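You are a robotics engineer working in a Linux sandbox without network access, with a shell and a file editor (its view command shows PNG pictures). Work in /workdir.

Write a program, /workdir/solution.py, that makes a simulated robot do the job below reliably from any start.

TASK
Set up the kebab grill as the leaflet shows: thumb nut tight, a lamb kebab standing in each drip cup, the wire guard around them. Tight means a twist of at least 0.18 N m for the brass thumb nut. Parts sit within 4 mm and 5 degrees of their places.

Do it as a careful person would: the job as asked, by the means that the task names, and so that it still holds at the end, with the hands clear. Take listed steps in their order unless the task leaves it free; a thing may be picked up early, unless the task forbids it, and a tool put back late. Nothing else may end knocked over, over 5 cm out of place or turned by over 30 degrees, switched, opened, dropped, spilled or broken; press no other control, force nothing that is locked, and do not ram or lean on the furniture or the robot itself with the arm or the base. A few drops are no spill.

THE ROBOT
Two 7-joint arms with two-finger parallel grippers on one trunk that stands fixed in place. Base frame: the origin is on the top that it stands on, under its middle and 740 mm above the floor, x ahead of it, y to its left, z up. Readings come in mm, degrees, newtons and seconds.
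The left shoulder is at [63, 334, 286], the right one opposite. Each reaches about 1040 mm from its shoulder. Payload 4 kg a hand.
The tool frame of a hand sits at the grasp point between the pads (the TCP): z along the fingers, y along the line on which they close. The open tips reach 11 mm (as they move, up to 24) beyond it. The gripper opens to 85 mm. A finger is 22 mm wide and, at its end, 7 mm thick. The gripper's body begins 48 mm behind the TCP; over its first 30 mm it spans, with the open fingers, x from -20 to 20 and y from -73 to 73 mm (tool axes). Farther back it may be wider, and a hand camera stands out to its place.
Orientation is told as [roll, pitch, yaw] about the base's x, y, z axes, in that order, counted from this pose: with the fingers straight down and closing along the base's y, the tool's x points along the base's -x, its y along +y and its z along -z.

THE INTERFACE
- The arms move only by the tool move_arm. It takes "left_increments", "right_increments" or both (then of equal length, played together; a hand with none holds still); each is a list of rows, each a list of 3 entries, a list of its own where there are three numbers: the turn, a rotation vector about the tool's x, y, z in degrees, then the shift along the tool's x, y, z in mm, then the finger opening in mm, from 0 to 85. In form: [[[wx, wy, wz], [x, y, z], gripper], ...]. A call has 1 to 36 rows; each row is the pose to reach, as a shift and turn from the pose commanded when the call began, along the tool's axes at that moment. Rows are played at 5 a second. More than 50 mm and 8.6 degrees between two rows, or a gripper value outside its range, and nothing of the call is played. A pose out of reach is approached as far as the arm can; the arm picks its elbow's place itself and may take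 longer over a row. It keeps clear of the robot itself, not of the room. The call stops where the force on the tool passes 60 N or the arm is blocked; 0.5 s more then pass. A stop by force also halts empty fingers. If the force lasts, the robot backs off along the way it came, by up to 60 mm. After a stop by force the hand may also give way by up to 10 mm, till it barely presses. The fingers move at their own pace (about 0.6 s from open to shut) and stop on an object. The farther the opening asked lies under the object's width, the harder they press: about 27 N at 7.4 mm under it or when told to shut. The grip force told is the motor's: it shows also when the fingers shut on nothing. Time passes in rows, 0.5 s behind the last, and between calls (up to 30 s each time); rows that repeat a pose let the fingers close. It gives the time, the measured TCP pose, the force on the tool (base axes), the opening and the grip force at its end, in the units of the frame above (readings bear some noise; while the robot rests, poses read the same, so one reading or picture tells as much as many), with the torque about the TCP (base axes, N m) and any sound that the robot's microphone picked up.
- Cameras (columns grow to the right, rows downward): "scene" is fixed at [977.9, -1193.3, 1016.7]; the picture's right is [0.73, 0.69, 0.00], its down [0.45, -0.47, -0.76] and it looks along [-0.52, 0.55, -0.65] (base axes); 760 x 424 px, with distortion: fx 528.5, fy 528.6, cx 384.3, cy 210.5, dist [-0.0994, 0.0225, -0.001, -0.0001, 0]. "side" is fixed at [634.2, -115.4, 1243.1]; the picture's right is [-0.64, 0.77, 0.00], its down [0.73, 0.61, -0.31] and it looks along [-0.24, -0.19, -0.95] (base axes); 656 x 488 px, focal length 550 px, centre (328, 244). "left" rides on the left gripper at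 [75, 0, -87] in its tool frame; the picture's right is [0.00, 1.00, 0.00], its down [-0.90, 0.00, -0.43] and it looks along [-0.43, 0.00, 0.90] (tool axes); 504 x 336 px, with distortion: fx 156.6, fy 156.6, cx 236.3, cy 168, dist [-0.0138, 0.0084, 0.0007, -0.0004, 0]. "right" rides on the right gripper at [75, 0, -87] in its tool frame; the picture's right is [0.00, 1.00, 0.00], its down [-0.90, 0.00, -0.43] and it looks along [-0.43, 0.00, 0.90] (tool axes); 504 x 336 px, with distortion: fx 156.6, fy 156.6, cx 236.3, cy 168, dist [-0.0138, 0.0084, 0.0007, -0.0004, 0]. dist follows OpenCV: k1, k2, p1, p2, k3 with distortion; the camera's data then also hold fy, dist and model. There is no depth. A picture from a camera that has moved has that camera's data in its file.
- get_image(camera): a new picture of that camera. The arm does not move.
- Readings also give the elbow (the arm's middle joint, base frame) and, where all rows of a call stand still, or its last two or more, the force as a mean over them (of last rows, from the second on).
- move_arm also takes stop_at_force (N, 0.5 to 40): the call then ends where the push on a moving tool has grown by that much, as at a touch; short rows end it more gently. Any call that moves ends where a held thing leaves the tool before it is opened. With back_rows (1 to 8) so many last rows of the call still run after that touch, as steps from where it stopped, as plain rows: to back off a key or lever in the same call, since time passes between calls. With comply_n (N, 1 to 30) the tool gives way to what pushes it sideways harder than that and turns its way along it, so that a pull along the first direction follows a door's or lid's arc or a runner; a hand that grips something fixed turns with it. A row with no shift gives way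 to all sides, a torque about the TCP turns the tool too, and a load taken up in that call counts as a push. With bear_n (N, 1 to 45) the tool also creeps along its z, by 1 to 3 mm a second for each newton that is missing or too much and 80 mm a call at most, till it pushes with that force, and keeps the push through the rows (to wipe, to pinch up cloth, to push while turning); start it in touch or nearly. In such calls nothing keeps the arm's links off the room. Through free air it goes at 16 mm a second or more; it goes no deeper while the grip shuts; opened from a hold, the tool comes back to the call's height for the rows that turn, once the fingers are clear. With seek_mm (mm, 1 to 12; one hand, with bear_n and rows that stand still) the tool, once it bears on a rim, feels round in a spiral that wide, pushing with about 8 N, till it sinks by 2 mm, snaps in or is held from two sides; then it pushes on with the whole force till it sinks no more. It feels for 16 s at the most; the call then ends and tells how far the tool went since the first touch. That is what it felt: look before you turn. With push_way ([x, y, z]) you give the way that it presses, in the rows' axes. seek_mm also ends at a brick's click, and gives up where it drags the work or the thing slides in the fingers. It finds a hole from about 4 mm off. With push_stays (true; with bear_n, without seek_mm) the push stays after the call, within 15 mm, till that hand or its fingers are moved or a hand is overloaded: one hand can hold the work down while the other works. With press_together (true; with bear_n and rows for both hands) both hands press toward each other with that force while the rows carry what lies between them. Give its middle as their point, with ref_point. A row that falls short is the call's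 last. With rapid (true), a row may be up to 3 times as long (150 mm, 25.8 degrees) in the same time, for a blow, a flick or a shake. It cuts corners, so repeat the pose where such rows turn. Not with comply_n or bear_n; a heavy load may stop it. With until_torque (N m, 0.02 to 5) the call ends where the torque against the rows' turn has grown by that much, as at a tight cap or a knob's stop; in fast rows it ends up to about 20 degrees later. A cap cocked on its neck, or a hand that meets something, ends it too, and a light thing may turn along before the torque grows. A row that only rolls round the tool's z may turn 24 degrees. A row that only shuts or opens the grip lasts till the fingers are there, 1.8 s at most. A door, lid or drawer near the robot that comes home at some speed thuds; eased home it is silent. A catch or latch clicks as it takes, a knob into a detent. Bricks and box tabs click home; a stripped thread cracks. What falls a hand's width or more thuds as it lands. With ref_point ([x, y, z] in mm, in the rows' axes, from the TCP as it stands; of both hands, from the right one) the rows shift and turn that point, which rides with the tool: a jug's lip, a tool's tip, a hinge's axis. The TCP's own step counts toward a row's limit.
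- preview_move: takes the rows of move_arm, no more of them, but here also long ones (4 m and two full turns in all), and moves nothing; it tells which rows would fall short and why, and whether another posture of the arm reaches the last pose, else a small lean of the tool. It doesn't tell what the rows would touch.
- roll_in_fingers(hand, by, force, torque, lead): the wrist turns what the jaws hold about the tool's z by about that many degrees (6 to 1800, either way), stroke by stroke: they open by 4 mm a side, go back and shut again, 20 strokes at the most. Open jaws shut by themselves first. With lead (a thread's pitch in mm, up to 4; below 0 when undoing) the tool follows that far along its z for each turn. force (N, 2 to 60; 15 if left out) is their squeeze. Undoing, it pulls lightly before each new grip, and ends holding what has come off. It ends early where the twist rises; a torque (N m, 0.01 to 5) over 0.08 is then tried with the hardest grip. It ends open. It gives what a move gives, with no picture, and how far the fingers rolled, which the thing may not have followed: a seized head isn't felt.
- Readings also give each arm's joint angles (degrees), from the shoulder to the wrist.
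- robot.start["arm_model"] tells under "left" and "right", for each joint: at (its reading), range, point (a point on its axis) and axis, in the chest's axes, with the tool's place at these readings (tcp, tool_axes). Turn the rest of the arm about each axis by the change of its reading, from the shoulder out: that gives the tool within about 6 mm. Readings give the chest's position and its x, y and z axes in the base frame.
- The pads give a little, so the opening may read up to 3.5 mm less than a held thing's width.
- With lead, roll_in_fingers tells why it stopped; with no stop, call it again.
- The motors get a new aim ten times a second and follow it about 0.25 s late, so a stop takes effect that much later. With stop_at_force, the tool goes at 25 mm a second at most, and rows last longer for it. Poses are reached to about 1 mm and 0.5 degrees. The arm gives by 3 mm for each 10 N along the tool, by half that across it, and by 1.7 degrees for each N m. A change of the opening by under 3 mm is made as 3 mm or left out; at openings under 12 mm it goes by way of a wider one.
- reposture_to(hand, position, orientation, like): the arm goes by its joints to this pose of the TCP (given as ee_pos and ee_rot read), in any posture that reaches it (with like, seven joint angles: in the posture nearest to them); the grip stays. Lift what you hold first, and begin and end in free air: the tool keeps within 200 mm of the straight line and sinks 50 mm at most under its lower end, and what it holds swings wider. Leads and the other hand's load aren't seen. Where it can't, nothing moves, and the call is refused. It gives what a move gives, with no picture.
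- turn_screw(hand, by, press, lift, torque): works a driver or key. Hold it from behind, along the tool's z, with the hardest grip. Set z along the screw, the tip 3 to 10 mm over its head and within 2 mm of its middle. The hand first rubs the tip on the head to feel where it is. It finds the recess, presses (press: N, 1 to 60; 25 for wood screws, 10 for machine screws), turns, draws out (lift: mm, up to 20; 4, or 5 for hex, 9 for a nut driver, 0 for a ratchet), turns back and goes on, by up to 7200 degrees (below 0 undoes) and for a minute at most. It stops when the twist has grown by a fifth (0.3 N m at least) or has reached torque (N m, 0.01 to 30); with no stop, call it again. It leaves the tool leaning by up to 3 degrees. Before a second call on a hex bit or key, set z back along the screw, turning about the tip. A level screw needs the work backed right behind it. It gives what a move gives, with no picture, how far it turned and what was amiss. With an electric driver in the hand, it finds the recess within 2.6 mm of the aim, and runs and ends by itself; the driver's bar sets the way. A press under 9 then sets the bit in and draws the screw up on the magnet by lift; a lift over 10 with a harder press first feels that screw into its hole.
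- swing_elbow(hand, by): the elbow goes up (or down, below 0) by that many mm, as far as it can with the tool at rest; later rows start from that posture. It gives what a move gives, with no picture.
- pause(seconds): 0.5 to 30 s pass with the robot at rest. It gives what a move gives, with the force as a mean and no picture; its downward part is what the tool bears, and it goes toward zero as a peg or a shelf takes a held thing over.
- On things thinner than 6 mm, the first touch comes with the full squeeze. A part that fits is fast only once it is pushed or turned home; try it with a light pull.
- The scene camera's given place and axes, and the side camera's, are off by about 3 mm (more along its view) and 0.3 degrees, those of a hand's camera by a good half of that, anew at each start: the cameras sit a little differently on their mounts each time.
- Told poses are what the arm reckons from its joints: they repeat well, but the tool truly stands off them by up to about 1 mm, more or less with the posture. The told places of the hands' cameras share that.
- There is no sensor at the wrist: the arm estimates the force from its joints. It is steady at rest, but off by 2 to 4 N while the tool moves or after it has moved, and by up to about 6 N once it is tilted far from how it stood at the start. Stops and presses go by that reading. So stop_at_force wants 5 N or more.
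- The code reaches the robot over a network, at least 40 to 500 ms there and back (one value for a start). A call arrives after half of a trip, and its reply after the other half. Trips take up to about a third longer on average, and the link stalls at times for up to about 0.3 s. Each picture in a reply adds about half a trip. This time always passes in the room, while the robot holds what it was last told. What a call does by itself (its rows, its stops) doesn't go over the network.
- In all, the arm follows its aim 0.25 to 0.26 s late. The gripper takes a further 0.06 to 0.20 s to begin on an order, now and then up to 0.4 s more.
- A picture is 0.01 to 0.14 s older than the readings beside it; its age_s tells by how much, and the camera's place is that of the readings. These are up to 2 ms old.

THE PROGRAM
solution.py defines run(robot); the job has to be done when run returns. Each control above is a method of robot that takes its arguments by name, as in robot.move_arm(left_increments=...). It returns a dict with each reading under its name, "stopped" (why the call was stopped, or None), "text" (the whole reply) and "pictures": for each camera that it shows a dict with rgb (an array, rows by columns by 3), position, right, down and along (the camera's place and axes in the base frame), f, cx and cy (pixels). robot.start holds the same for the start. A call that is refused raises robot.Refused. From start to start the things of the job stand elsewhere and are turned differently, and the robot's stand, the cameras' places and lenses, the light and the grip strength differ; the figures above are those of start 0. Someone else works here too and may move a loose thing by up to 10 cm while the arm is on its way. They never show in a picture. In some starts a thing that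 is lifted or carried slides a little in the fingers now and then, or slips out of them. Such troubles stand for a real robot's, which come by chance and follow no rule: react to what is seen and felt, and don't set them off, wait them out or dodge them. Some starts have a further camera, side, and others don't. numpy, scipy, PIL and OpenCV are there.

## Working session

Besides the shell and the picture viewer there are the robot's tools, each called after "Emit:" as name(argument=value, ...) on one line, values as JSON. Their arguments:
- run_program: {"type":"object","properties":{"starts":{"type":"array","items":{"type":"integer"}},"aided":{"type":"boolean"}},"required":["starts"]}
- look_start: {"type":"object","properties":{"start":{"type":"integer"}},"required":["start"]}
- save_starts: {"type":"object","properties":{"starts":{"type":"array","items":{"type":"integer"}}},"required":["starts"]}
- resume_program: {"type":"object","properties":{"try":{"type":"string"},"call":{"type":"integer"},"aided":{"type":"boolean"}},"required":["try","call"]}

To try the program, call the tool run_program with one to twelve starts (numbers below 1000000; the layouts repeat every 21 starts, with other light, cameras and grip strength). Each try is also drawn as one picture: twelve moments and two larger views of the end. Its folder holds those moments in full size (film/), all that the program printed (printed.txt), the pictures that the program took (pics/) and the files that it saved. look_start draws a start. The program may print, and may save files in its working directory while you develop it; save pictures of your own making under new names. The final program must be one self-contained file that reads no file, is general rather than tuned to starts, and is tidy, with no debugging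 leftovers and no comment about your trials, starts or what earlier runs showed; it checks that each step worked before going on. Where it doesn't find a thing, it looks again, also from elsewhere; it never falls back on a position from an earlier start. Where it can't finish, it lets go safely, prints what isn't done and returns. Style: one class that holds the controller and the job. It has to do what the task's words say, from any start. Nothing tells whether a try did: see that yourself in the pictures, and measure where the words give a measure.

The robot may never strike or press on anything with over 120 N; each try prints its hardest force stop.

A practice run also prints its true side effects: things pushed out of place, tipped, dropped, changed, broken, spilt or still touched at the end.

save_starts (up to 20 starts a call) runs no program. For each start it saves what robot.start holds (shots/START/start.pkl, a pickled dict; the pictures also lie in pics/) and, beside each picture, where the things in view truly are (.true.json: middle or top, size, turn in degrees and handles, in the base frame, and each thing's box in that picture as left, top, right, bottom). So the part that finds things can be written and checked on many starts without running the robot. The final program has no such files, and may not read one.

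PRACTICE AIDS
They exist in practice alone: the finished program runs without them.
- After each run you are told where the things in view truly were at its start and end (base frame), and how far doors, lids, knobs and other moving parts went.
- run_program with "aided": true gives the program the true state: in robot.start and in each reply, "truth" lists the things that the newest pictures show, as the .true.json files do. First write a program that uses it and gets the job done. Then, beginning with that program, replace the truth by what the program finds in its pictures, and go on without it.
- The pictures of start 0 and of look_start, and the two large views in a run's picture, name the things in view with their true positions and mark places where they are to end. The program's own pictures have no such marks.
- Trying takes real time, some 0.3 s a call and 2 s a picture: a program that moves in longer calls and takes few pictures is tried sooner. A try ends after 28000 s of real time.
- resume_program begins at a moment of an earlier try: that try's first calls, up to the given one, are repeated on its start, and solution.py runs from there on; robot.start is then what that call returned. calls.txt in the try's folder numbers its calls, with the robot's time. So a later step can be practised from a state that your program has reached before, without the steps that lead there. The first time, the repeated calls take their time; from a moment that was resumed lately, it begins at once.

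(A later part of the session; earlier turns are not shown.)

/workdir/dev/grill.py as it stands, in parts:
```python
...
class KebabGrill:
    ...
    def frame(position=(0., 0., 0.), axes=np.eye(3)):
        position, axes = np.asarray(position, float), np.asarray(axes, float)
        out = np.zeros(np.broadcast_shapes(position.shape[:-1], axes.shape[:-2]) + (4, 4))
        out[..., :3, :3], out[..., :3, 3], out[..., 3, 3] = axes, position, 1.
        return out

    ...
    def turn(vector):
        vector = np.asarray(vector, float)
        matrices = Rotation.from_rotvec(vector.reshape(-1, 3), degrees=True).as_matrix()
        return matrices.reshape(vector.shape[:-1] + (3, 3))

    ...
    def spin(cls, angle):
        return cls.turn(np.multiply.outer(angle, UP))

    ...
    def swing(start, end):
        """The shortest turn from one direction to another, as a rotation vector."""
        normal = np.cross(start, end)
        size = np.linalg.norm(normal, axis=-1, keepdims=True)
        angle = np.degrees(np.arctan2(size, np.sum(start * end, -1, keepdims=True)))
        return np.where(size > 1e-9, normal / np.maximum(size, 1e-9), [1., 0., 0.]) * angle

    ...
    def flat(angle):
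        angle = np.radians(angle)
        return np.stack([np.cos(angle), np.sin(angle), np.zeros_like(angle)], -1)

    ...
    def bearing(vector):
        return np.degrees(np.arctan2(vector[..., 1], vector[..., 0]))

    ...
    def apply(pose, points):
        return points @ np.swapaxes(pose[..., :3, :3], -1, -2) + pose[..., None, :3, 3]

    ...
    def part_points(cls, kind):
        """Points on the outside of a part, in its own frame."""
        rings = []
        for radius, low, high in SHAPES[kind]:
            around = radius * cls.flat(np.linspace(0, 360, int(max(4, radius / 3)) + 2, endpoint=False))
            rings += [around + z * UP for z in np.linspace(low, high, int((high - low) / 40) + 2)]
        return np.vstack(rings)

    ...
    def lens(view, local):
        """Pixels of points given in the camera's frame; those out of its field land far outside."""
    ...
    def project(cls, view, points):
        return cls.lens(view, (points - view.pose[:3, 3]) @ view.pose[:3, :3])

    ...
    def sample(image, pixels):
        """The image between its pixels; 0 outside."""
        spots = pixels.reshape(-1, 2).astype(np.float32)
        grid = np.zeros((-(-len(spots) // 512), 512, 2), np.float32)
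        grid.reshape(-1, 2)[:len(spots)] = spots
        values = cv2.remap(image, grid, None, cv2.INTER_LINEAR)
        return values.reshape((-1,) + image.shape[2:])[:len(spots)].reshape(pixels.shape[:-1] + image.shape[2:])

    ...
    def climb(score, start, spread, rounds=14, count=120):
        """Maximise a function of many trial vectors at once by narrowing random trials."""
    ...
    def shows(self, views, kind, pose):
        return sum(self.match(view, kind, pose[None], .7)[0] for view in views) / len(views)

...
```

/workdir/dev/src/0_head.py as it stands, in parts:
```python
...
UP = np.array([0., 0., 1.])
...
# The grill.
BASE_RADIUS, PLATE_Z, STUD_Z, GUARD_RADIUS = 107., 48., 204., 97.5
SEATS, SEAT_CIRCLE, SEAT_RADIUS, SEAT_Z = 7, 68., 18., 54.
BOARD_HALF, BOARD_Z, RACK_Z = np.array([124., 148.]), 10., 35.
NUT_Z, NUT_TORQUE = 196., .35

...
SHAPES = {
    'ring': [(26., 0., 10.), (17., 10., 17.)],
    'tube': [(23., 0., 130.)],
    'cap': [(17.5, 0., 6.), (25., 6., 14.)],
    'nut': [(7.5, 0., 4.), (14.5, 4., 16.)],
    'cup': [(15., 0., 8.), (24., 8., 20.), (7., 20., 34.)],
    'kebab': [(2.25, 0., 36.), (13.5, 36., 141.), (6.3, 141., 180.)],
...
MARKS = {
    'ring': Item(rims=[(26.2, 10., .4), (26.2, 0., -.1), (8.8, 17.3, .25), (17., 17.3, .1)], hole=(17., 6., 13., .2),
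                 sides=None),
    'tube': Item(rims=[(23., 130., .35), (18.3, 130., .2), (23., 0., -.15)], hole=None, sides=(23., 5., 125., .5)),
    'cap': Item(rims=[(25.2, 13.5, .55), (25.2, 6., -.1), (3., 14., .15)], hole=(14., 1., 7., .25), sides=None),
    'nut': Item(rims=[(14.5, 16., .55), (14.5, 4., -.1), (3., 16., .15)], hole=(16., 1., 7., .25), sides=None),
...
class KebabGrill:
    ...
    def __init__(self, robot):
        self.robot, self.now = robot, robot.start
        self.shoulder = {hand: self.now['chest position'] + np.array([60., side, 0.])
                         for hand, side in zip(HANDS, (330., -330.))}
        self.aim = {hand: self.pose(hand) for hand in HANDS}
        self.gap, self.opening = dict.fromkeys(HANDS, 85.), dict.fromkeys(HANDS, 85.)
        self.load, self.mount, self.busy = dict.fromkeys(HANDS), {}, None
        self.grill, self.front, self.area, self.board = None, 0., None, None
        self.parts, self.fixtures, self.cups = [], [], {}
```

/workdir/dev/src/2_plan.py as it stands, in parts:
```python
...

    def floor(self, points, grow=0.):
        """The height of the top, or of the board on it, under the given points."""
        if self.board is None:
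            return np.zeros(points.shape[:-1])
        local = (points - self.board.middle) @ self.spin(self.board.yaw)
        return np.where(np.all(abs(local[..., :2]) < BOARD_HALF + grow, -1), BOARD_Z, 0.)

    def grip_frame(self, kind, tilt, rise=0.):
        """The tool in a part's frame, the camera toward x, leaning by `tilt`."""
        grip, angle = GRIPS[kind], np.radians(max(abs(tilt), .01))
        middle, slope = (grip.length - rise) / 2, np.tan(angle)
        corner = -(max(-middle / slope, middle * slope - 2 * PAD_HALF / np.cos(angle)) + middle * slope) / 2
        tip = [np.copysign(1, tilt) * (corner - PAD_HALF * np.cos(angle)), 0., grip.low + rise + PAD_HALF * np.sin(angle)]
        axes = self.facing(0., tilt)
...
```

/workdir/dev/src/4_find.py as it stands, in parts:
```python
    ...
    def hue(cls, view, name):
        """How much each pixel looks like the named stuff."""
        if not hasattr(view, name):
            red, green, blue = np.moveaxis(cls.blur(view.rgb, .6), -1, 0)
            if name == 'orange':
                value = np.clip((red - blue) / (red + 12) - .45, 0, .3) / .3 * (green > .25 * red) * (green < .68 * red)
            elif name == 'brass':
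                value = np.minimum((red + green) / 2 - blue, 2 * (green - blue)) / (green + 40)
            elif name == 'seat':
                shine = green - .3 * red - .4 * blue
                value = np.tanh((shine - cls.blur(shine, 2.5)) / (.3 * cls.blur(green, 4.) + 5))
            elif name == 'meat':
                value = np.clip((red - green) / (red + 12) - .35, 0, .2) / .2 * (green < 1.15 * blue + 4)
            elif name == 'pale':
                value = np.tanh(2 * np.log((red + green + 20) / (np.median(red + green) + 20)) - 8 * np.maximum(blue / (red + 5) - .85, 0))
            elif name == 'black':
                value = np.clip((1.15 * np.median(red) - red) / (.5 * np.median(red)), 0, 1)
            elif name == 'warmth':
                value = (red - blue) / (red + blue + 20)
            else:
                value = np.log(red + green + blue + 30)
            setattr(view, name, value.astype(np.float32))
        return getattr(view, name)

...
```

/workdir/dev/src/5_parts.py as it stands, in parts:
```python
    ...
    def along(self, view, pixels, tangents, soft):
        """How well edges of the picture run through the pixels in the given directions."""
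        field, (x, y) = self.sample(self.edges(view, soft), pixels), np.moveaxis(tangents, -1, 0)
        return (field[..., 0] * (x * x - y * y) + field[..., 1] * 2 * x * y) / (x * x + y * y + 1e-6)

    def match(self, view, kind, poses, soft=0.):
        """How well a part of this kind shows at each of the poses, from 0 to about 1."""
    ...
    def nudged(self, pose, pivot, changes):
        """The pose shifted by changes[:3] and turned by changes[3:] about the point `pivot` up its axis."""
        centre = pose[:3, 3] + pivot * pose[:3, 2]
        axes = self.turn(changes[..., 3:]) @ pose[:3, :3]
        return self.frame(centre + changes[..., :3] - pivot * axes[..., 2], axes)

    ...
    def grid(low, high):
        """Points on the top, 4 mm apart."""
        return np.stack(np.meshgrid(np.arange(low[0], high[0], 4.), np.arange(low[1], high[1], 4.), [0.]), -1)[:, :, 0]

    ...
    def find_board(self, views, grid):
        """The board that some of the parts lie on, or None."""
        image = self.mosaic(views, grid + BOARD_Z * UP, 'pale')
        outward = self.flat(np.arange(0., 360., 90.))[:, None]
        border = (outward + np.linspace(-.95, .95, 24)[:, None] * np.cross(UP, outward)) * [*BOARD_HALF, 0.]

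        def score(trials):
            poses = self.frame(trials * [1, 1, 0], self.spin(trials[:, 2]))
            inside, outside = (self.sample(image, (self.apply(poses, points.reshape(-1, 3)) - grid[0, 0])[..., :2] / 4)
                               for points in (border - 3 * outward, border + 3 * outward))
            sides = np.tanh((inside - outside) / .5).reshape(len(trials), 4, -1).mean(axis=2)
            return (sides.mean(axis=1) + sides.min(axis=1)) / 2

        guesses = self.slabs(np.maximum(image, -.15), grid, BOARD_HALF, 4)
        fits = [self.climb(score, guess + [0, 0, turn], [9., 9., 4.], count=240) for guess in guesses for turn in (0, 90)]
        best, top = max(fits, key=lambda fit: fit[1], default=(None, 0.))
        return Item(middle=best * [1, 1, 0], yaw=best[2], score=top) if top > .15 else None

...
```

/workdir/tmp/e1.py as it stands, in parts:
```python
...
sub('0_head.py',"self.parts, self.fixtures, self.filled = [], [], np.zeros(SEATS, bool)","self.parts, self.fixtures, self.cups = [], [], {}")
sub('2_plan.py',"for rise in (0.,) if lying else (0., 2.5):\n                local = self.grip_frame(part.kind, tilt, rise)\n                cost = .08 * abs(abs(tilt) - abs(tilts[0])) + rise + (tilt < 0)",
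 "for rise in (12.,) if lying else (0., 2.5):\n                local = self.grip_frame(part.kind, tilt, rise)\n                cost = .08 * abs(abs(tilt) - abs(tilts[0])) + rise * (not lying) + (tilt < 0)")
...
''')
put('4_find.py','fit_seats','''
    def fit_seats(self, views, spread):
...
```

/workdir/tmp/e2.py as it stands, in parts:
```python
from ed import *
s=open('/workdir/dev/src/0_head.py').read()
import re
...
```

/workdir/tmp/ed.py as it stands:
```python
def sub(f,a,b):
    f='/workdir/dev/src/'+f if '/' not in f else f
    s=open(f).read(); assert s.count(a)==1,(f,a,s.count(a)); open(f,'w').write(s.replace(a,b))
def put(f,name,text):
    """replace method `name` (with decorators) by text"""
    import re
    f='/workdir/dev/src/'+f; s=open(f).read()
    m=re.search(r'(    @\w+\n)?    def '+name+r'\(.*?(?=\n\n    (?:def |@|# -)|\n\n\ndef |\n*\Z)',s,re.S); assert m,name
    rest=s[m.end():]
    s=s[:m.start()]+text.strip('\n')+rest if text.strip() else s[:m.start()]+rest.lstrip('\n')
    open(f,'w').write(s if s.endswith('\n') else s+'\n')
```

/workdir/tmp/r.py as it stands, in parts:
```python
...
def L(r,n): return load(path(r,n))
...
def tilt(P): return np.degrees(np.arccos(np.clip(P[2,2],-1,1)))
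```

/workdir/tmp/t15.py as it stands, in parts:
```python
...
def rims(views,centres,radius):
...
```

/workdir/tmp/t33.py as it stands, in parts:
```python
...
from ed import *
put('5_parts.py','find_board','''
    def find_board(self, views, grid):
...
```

View /workdir/tmp/a.png

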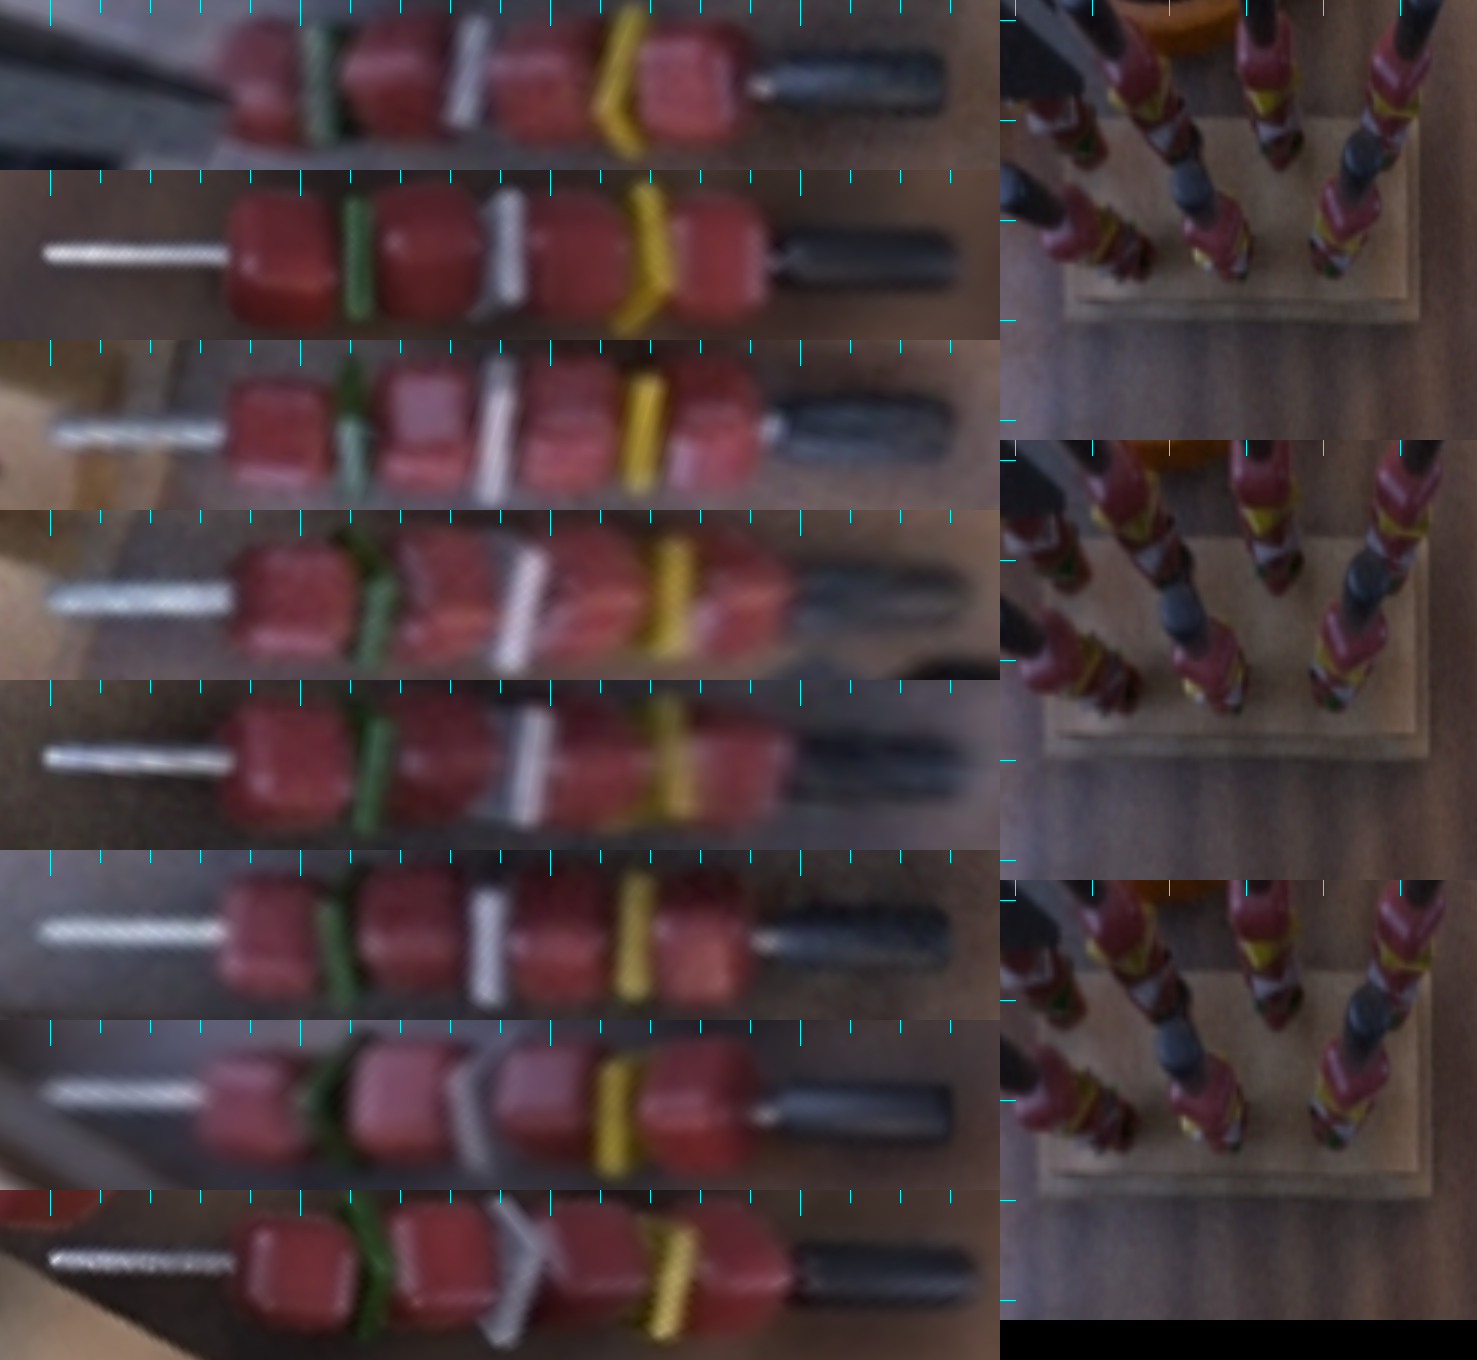

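```bash
cd /workdir && cp -r dev/src dev/src_032 && cd tmp && python - <<'E'
from ed import *
sub('0_head.py',"BOARD_HALF, BOARD_Z, RACK_Z = np.array([124., 148.]), 10., 35.\n",
"""BOARD_HALF, BOARD_Z = np.array([124., 148.]), 10.
RACK_HALF, RACK_Z, HOLE_Z = np.array([110., 46.]), 35., 10.
HOLES = np.array([(30. * index, 26. * (-1) ** index, 0.) for index in range(-3, 4)])
""")
sub('0_head.py',"'nut': [(7.5, 0., 4.), (14.5, 4., 16.)],","'nut': [(7.5, 0., 5.), (14.7, 5., 16.)],")
sub('0_head.py',"'cup': [(15., 0., 8.), (24., 8., 20.), (7., 20., 34.)],","'cup': [(15., 0., 8.), (23.3, 8., 20.), (6.5, 20., 34.)],")
sub('0_head.py',"self.grill, self.front, self.area, self.board = None, 0., None, None","self.grill, self.front, self.area, self.board, self.rack = None, 0., None, None, None")
put('2_plan.py','floor','''
    def floor(self, points, grow=0.):
        """The height of the top under the given points, or of the board, the rack or the plate on it."""
        height = np.zeros(points.shape[:-1])
        for slab, half, top in ((self.board, BOARD_HALF, BOARD_Z), (self.rack, RACK_HALF, RACK_Z)):
            if slab is not None:
                x, y, _ = np.moveaxis((points - slab[:3, 3]) @ slab[:3, :3], -1, 0)
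                height = np.where((abs(x) < half[0] + grow) & (abs(y) < half[1] + grow), top, height)
        if self.grill is not None:
            x, y, _ = np.moveaxis(points - self.grill, -1, 0)
            height = np.where(np.hypot(x, y) < PLATE_RADIUS + grow, PLATE_Z, height)
        return height
''')
sub('0_head.py',"BASE_RADIUS, PLATE_Z, STUD_Z, GUARD_RADIUS = 107., 48., 204., 97.5","BASE_RADIUS, PLATE_RADIUS, PLATE_Z, STUD_Z, GUARD_RADIUS = 107., 94., 48., 204., 97.5")
sub('5_parts.py',"return Item(middle=best * [1, 1, 0], yaw=best[2], score=top) if top > .15 else None","return self.frame(best * [1, 1, 0], self.spin(best[2])) if top > .15 else None")
put('5_parts.py','fit','''
    def measure(self, kind, pose):
        """The way of matching that suits a part at this pose."""
        if kind in ('tube', 'guard') or pose[2, 2] > .7:
            return self.match
        return self.stripes if kind == 'kebab' else self.outline

    def fit(self, views, kind, pose, freedoms, soft=0., rounds=12, count=100, measure=None):
        """The best match near `pose`; the rows of `freedoms` are the likely shifts and turns."""
        freedoms, measure = np.array(freedoms, float), measure or self.measure(kind, pose)
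        pivot = MARKS[kind].rims[0][1] if measure == self.match else SHAPES[kind][-1][2] / 2

        def score(trials):
            poses = self.nudged(pose, pivot, trials @ freedoms)
            return sum(measure(view, kind, poses, soft) for view in views) / len(views) - .004 * (trials ** 2).sum(axis=1)

        best, top = self.climb(score, np.zeros(len(freedoms)), np.ones(len(freedoms)), rounds, count)
        return self.nudged(pose, pivot, best @ freedoms), top
''')
put('5_parts.py','refit','''
    def refit(self, views, kind, pose, shift=3., lean=16., measure=None):
        """Fit a loose part, first roughly and then finely. Returns its pose and how well it shows."""
        freedoms = np.zeros((5, 6))
        freedoms[:3, :3], freedoms[3:, 3:] = shift * np.eye(3), lean * pose[:3, :2].T
        pose, _ = self.fit(views, kind, pose, freedoms, 1.2, 9, 120, measure)
        return self.fit(views, kind, pose, freedoms / 2.5, 0., 9, 80, measure)
''')
sub('4_find.py',"""            elif name == 'warmth':""","""            elif name == 'green':
                value = np.clip((green - red) / (green + 12) * 4 + .3, 0, 1) * (green > blue)
            elif name == 'warmth':""")
open('/workdir/dev/src/5_zfallen.py','w').write('''
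    # ---------------------------------------------------------------- finding what has fallen

    def outline(self, view, kind, poses, soft=0.):
        """How well the edges and the hole of a small part show at each of the poses, whichever way up it lies."""
        local = (np.linalg.inv(view.pose) @ poses).astype(np.float32)
        eye = np.linalg.inv(local)[:, None, :3, 3]
        points, steps = [], []
        for radius, low, high in SHAPES[kind]:
            rim = radius * self.flat(np.linspace(0., 360., int(6 + .8 * radius), endpoint=False)) + 0 * eye
            graze = np.degrees(np.arccos(np.minimum(radius / np.hypot(eye[..., 0], eye[..., 1]), 1.)))
            heights = np.linspace(low, high, 5)[1:-1, None] * UP
            points += [rim + low * UP, rim + high * UP]
            points += [radius * self.flat(self.bearing(eye) + side * graze) + heights for side in (-1, 1)]
            steps += 2 * [np.cross(UP, rim) * 2 * np.pi / rim.shape[1]] + 2 * [0 * (eye + heights) + (high - low) / 3 * UP]
        points, steps = (np.concatenate(rows, axis=1).astype(np.float32) for rows in (points, steps))
        rays, shown = eye - points, True
        nearest = -np.sum((points * rays)[..., :2], -1) / (np.sum(rays[..., :2] ** 2, -1) + 1e-6)
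        for radius, low, high in SHAPES[kind]:
            enter, leave = np.sort([(z - points[..., 2]) / rays[..., 2] for z in (low + .3, high - .3)], axis=0)
            passing = points + np.clip(nearest, np.maximum(enter, 0), leave)[..., None] * rays
            shown &= (leave <= 0) | (np.hypot(passing[..., 0], passing[..., 1]) > radius - .3)
        pixels = self.lens(view, self.apply(local, points))
        tangents = self.lens(view, self.apply(local, points + steps / 10)) - pixels
        weights = shown * np.linalg.norm(tangents, axis=-1)
        edges = (weights * self.along(view, pixels, tangents, soft)).sum(axis=1) / (weights.sum(axis=1) + 1e-6)
        height, inner, outer, _ = MARKS[kind].hole
        face = (eye[..., 2:] > height / 2) * height * UP
        hole, wall = (self.sample(self.hue(view, 'light'), self.lens(view, self.apply(local, radius * self.flat(np.arange(0., 360., 45.)) + face)))
                      for radius in (inner, outer))
        square = (eye[:, 0, 2] - height / 2) / np.linalg.norm(eye[:, 0], axis=1)
        share = .2 * np.clip(2 * (square if kind == 'cup' else abs(square)) - .4, 0, 1)
        body = self.apply(poses, self.part_points(kind))
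        sunk = (self.floor(body, -3.) - body[..., 2]).max(axis=1)
        return ((edges + share * np.tanh((wall - hole) / .3).mean(axis=1)) / (1 + .8 * share)
                - .04 * np.clip(sunk - .7, 0, 10) - .01 * np.clip(-sunk - 2, 0, 10))

    def stripes(self, view, kind, poses, soft=0.):
        """How well a kebab shows from the side at each of the poses: its meat, slices, handle and steel tip."""
        foot, axis = poses[:, None, :3, 3], poses[:, None, :3, 2]
        across = np.cross(axis, view.pose[:3, 3] - foot)
        across /= np.linalg.norm(across, axis=-1, keepdims=True)

        def seen(stuff, heights, sides, bulge=0.):
            height, side = (grid.reshape(-1, 1) for grid in np.meshgrid(heights, sides))
            points = foot + height * axis + side * across + bulge * np.cross(across, axis)
            return self.sample(self.hue(view, stuff), self.project(view, points))

        cubes, tip = 46. + 29. * np.arange(4), np.linspace(3., 27., 5)
        meat = seen('meat', np.r_[cubes - 4, cubes + 4], [-7., 0., 7.], 9.).mean(axis=1) - seen('meat', cubes, [-17., 17.]).mean(axis=1) / 2
        slices = (seen('green', [59., 62.], [-6., 0., 6.], 12.) + np.clip(2 * seen('brass', [117., 120.], [-6., 0., 6.], 12.) - .4, 0, 1)).mean(axis=1) / 2
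        handle = seen('black', np.linspace(152., 176., 5), [-3., 3.]).mean(axis=1)
        steel = np.tanh((seen('steel', tip, [0., 0.]) - seen('steel', tip, [-5., 5.])) / .3).mean(axis=1)
        return .35 * meat + .2 * slices + .1 * handle + .15 * steel + .3 * self.match(view, kind, poses, soft) * np.clip(3 * meat, 0, 1)

    def lying(self, kind, middles, axes):
        """Poses of a part with its middle and its axis as given."""
        return self.frame(middles - SHAPES[kind][-1][2] / 2 * axes, self.turn(self.swing(UP, axes)))

    def fit_anyhow(self, views, kind, point, keep):
        """The best pose of a part about a point, whichever way it lies, and how well it shows."""
        measure, chance = self.stripes if kind == 'kebab' else self.outline, np.random.default_rng(0)
        count = 150 if kind == 'kebab' else 40
        rises = np.linspace(1., -1., count)[:, None] * (.7 if kind == 'kebab' else 1.) + .2 * (kind == 'kebab')
        axes = (self.flat(137.5 * np.arange(count)) * np.sqrt(1 - rises ** 2) + rises * UP)[:, None]
        offsets = chance.normal(0., 4., (count, 30, 3)) + (kind == 'kebab') * chance.uniform(-45., 45., (count, 30, 1)) * axes
        poses = self.lying(kind, point + offsets, axes + 0 * offsets)
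        scores = sum(measure(view, kind, poses.reshape(-1, 4, 4), 1.5) for view in views).reshape(count, -1)
        guesses = [poses[index, scores[index].argmax()] for index in np.argsort(-scores.max(axis=1))[:keep]]
        fits = [self.refit(views, kind, guess, *((5., 7.) if kind == 'kebab' else (3., 14.)), measure) for guess in guesses]
        pose = max(fits, key=lambda fit: fit[1])[0]
        fits.append(self.refit(views, kind, self.lying(kind, pose[:3, 3] + SHAPES[kind][-1][2] / 2 * pose[:3, 2], -pose[:3, 2]), 3., 6., measure))
        return max(fits, key=lambda fit: fit[1])
''')
sub('4_find.py',"""            elif name == 'warmth':""","""            elif name == 'steel':
                value = np.log(blue + 12)
            elif name == 'warmth':""")
E
cd .. && python dev/build.py && cd tmp && sed -i 's/    c,p=list(d\[.pictures.\]/    if isinstance(A.board,Item): A.board=A.frame(A.board.middle,A.spin(A.board.yaw))\n    A.__dict__.setdefault("rack",None)\n&/' r.py && cat > g2.py <<'E'
from r import *; from cases import *
SMALL[-2]=('033_start5',126,'nut',[112.5,-424,8],180); SMALL[-1]=('033_start19',135,'nut',[249,-698,14.5],90)
rng=np.random.default_rng(1)
def views(r,n):
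    vs=[]
    for i in range(5):
        try: A,v=L(r,n+i); vs.append(v)
        except IndexError: pass
    A.rack=A.frame(A.grill+[50,194,0]); return A,vs
if __name__=='__main__':
  for r,n,k,c,t in SMALL*('s' in sys.argv)+[(r,n,'kebab',c,t) for r,n,c,t in KEB]*('k' in sys.argv):
    A,vs=views(r,n); out=f'{r[4:]} {n} {k} {t}'
    for name,use in (('far',vs[:2]),('near',vs[2:])):
        t0=time.time(); p,s=A.fit_anyhow(use,k,np.array(c,float)+rng.normal(0,3,3),2 if name=='far' else 5)
        out+=f"  | {name} tilt {tilt(p):.0f} {p[:3,3]+p[:3,2]*SHAPES[k][-1][2]/2-c} s {s:.2f} {time.time()-t0:.1f}s"
    print(out)
E
python g2.py s k
```

```text
start5 112 cup 138  | far tilt 134 [0.8 1.4 0.8] s 0.57 1.2s  | near tilt 134 [1.7 1.1 0.5] s 0.55 3.9s
start13 92 cup 33  | far tilt 21 [3.2 2.  1. ] s 0.30 1.5s  | near tilt 29 [ 0.2  0.  -0.1] s 0.57 4.1s
start13 99 cup 139  | far tilt 153 [-1.9  1.6  0.4] s 0.38 1.3s  | near tilt 132 [-0.9 -0.5  0.9] s 0.46 3.0s
start13 127 ring 106  | far tilt 109 [-0.   1.2  1.4] s 0.62 0.9s  | near tilt 107 [-0.2  0.2  0.3] s 0.59 2.2s
start19 107 cup 180  | far tilt 175 [-0.4  1.  -0.2] s 0.56 1.2s  | near tilt 178 [ 0.  -0.4 -0.4] s 0.45 2.8s
start19 121 cap 18  | far tilt 17 [-0.4  2.4  0.6] s 0.83 0.7s  | near tilt 17 [0.  0.9 0.3] s 0.77 1.8s
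start5 105 cup 6  | far tilt 3 [ 0.   0.8 -0.9] s 0.61 0.9s  | near tilt 5 [ 0.5  0.7 -0.6] s 0.53 2.4s
start5 75 cup 0  | far tilt 6 [-0.3 -0.4  3.2] s 0.70 0.9s  | near tilt 4 [-0.  -0.1  1.8] s 0.66 2.4s
start5 82 cup 0  | far tilt 6 [0.  0.3 2.7] s 0.68 0.9s  | near tilt 5 [-0.3  0.5  2.2] s 0.68 2.2s
start5 119 ring 0  | far tilt 174 [-0.7  1.4  0.4] s 0.86 0.6s  | near tilt 3 [0.6 1.2 0.1] s 0.77 1.7s
start13 120 cap 0  | far tilt 5 [-1.6  1.   0.8] s 0.89 0.7s  | near tilt 2 [-0.7  0.5 -0.1] s 0.84 1.8s
start19 114 cup 6  | far tilt 7 [1.3 0.9 1.4] s 0.59 0.9s  | near tilt 9 [ 0.2 -0.2  2. ] s 0.65 2.4s
start19 89 cup 6  | far tilt 3 [-0.5  1.3  1.8] s 0.73 0.9s  | near tilt 3 [-0.8  0.5  1.5] s 0.64 2.4s
start19 128 ring 0  | far tilt 180 [ 1.4  0.5 -1.2] s 0.87 0.7s  | near tilt 3 [ 1.2 -0.   0.2] s 0.69 1.8s
start5 126 nut 180  | far tilt 9 [-0.7 -0.4  0.3] s 0.78 0.5s  | near tilt 175 [ 0.3 -0.2  1. ] s 0.61 1.2s
start19 135 nut 90  | far tilt 79 [ 1.2 -0.7 -0.2] s 0.41 0.5s  | near tilt 93 [-0.2  0.6  0.4] s 0.43 1.2s
start5 29 kebab 76  | far tilt 77 [ 1.  -0.5 -3.4] s 0.43 0.4s  | near tilt 79 [-0.6  0.  -3. ] s 0.46 1.1s
start5 45 kebab 112  | far tilt 112 [0.4 2.7 3.4] s 0.56 0.4s  | near tilt 109 [ 1.8  1.9 -3.6] s 0.47 1.0s
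start13 29 kebab 76  | far tilt 79 [-1.  -2.  -3.3] s 0.44 0.4s  | near tilt 72 [ 5.2 -0.7 -3.8] s 0.38 1.0s
start13 42 kebab 90  | far tilt 90 [-1.3  1.7 -3.8] s 0.67 0.4s  | near tilt 91 [-0.8 -0.4 -1.6] s 0.61 1.0s
start13 63 kebab 101  | far tilt 100 [-0.2 -1.3 -5.7] s 0.50 0.4s  | near tilt 101 [-0.6  0.9 -0.3] s 0.49 1.0s
start13 71 kebab 90  | far tilt 91 [-0.9  1.6 -3. ] s 0.63 0.4s  | near tilt 90 [-0.4  0.5 -2.3] s 0.58 1.0s
start19 29 kebab 110  | far tilt 110 [-0.1 -0.1  1.4] s 0.47 0.4s  | near tilt 110 [-0.3  0.5 -0.1] s 0.63 1.0s
start19 42 kebab 90  | far tilt 90 [-0.1  0.6 -2. ] s 0.45 0.4s  | near tilt 90 [ 0.5 -0.2 -0.9] s 0.56 1.1s
start19 50 kebab 90  | far tilt 90 [ 1.7  1.3 -3. ] s 0.64 0.5s  | near tilt 91 [-0.2  1.6 -1.8] s 0.57 1.1s
start19 63 kebab 90  | far tilt 92 [ 0.9  1.4 -0.9] s 0.46 0.5s  | near tilt 91 [ 1.   0.2 -1.2] s 0.49 1.1s
start19 71 kebab 108  | far tilt 107 [ 1.6  2.  -1.9] s 0.39 0.4s  | near tilt 107 [ 1.5  0.1 -0.3] s 0.51 1.0s
```

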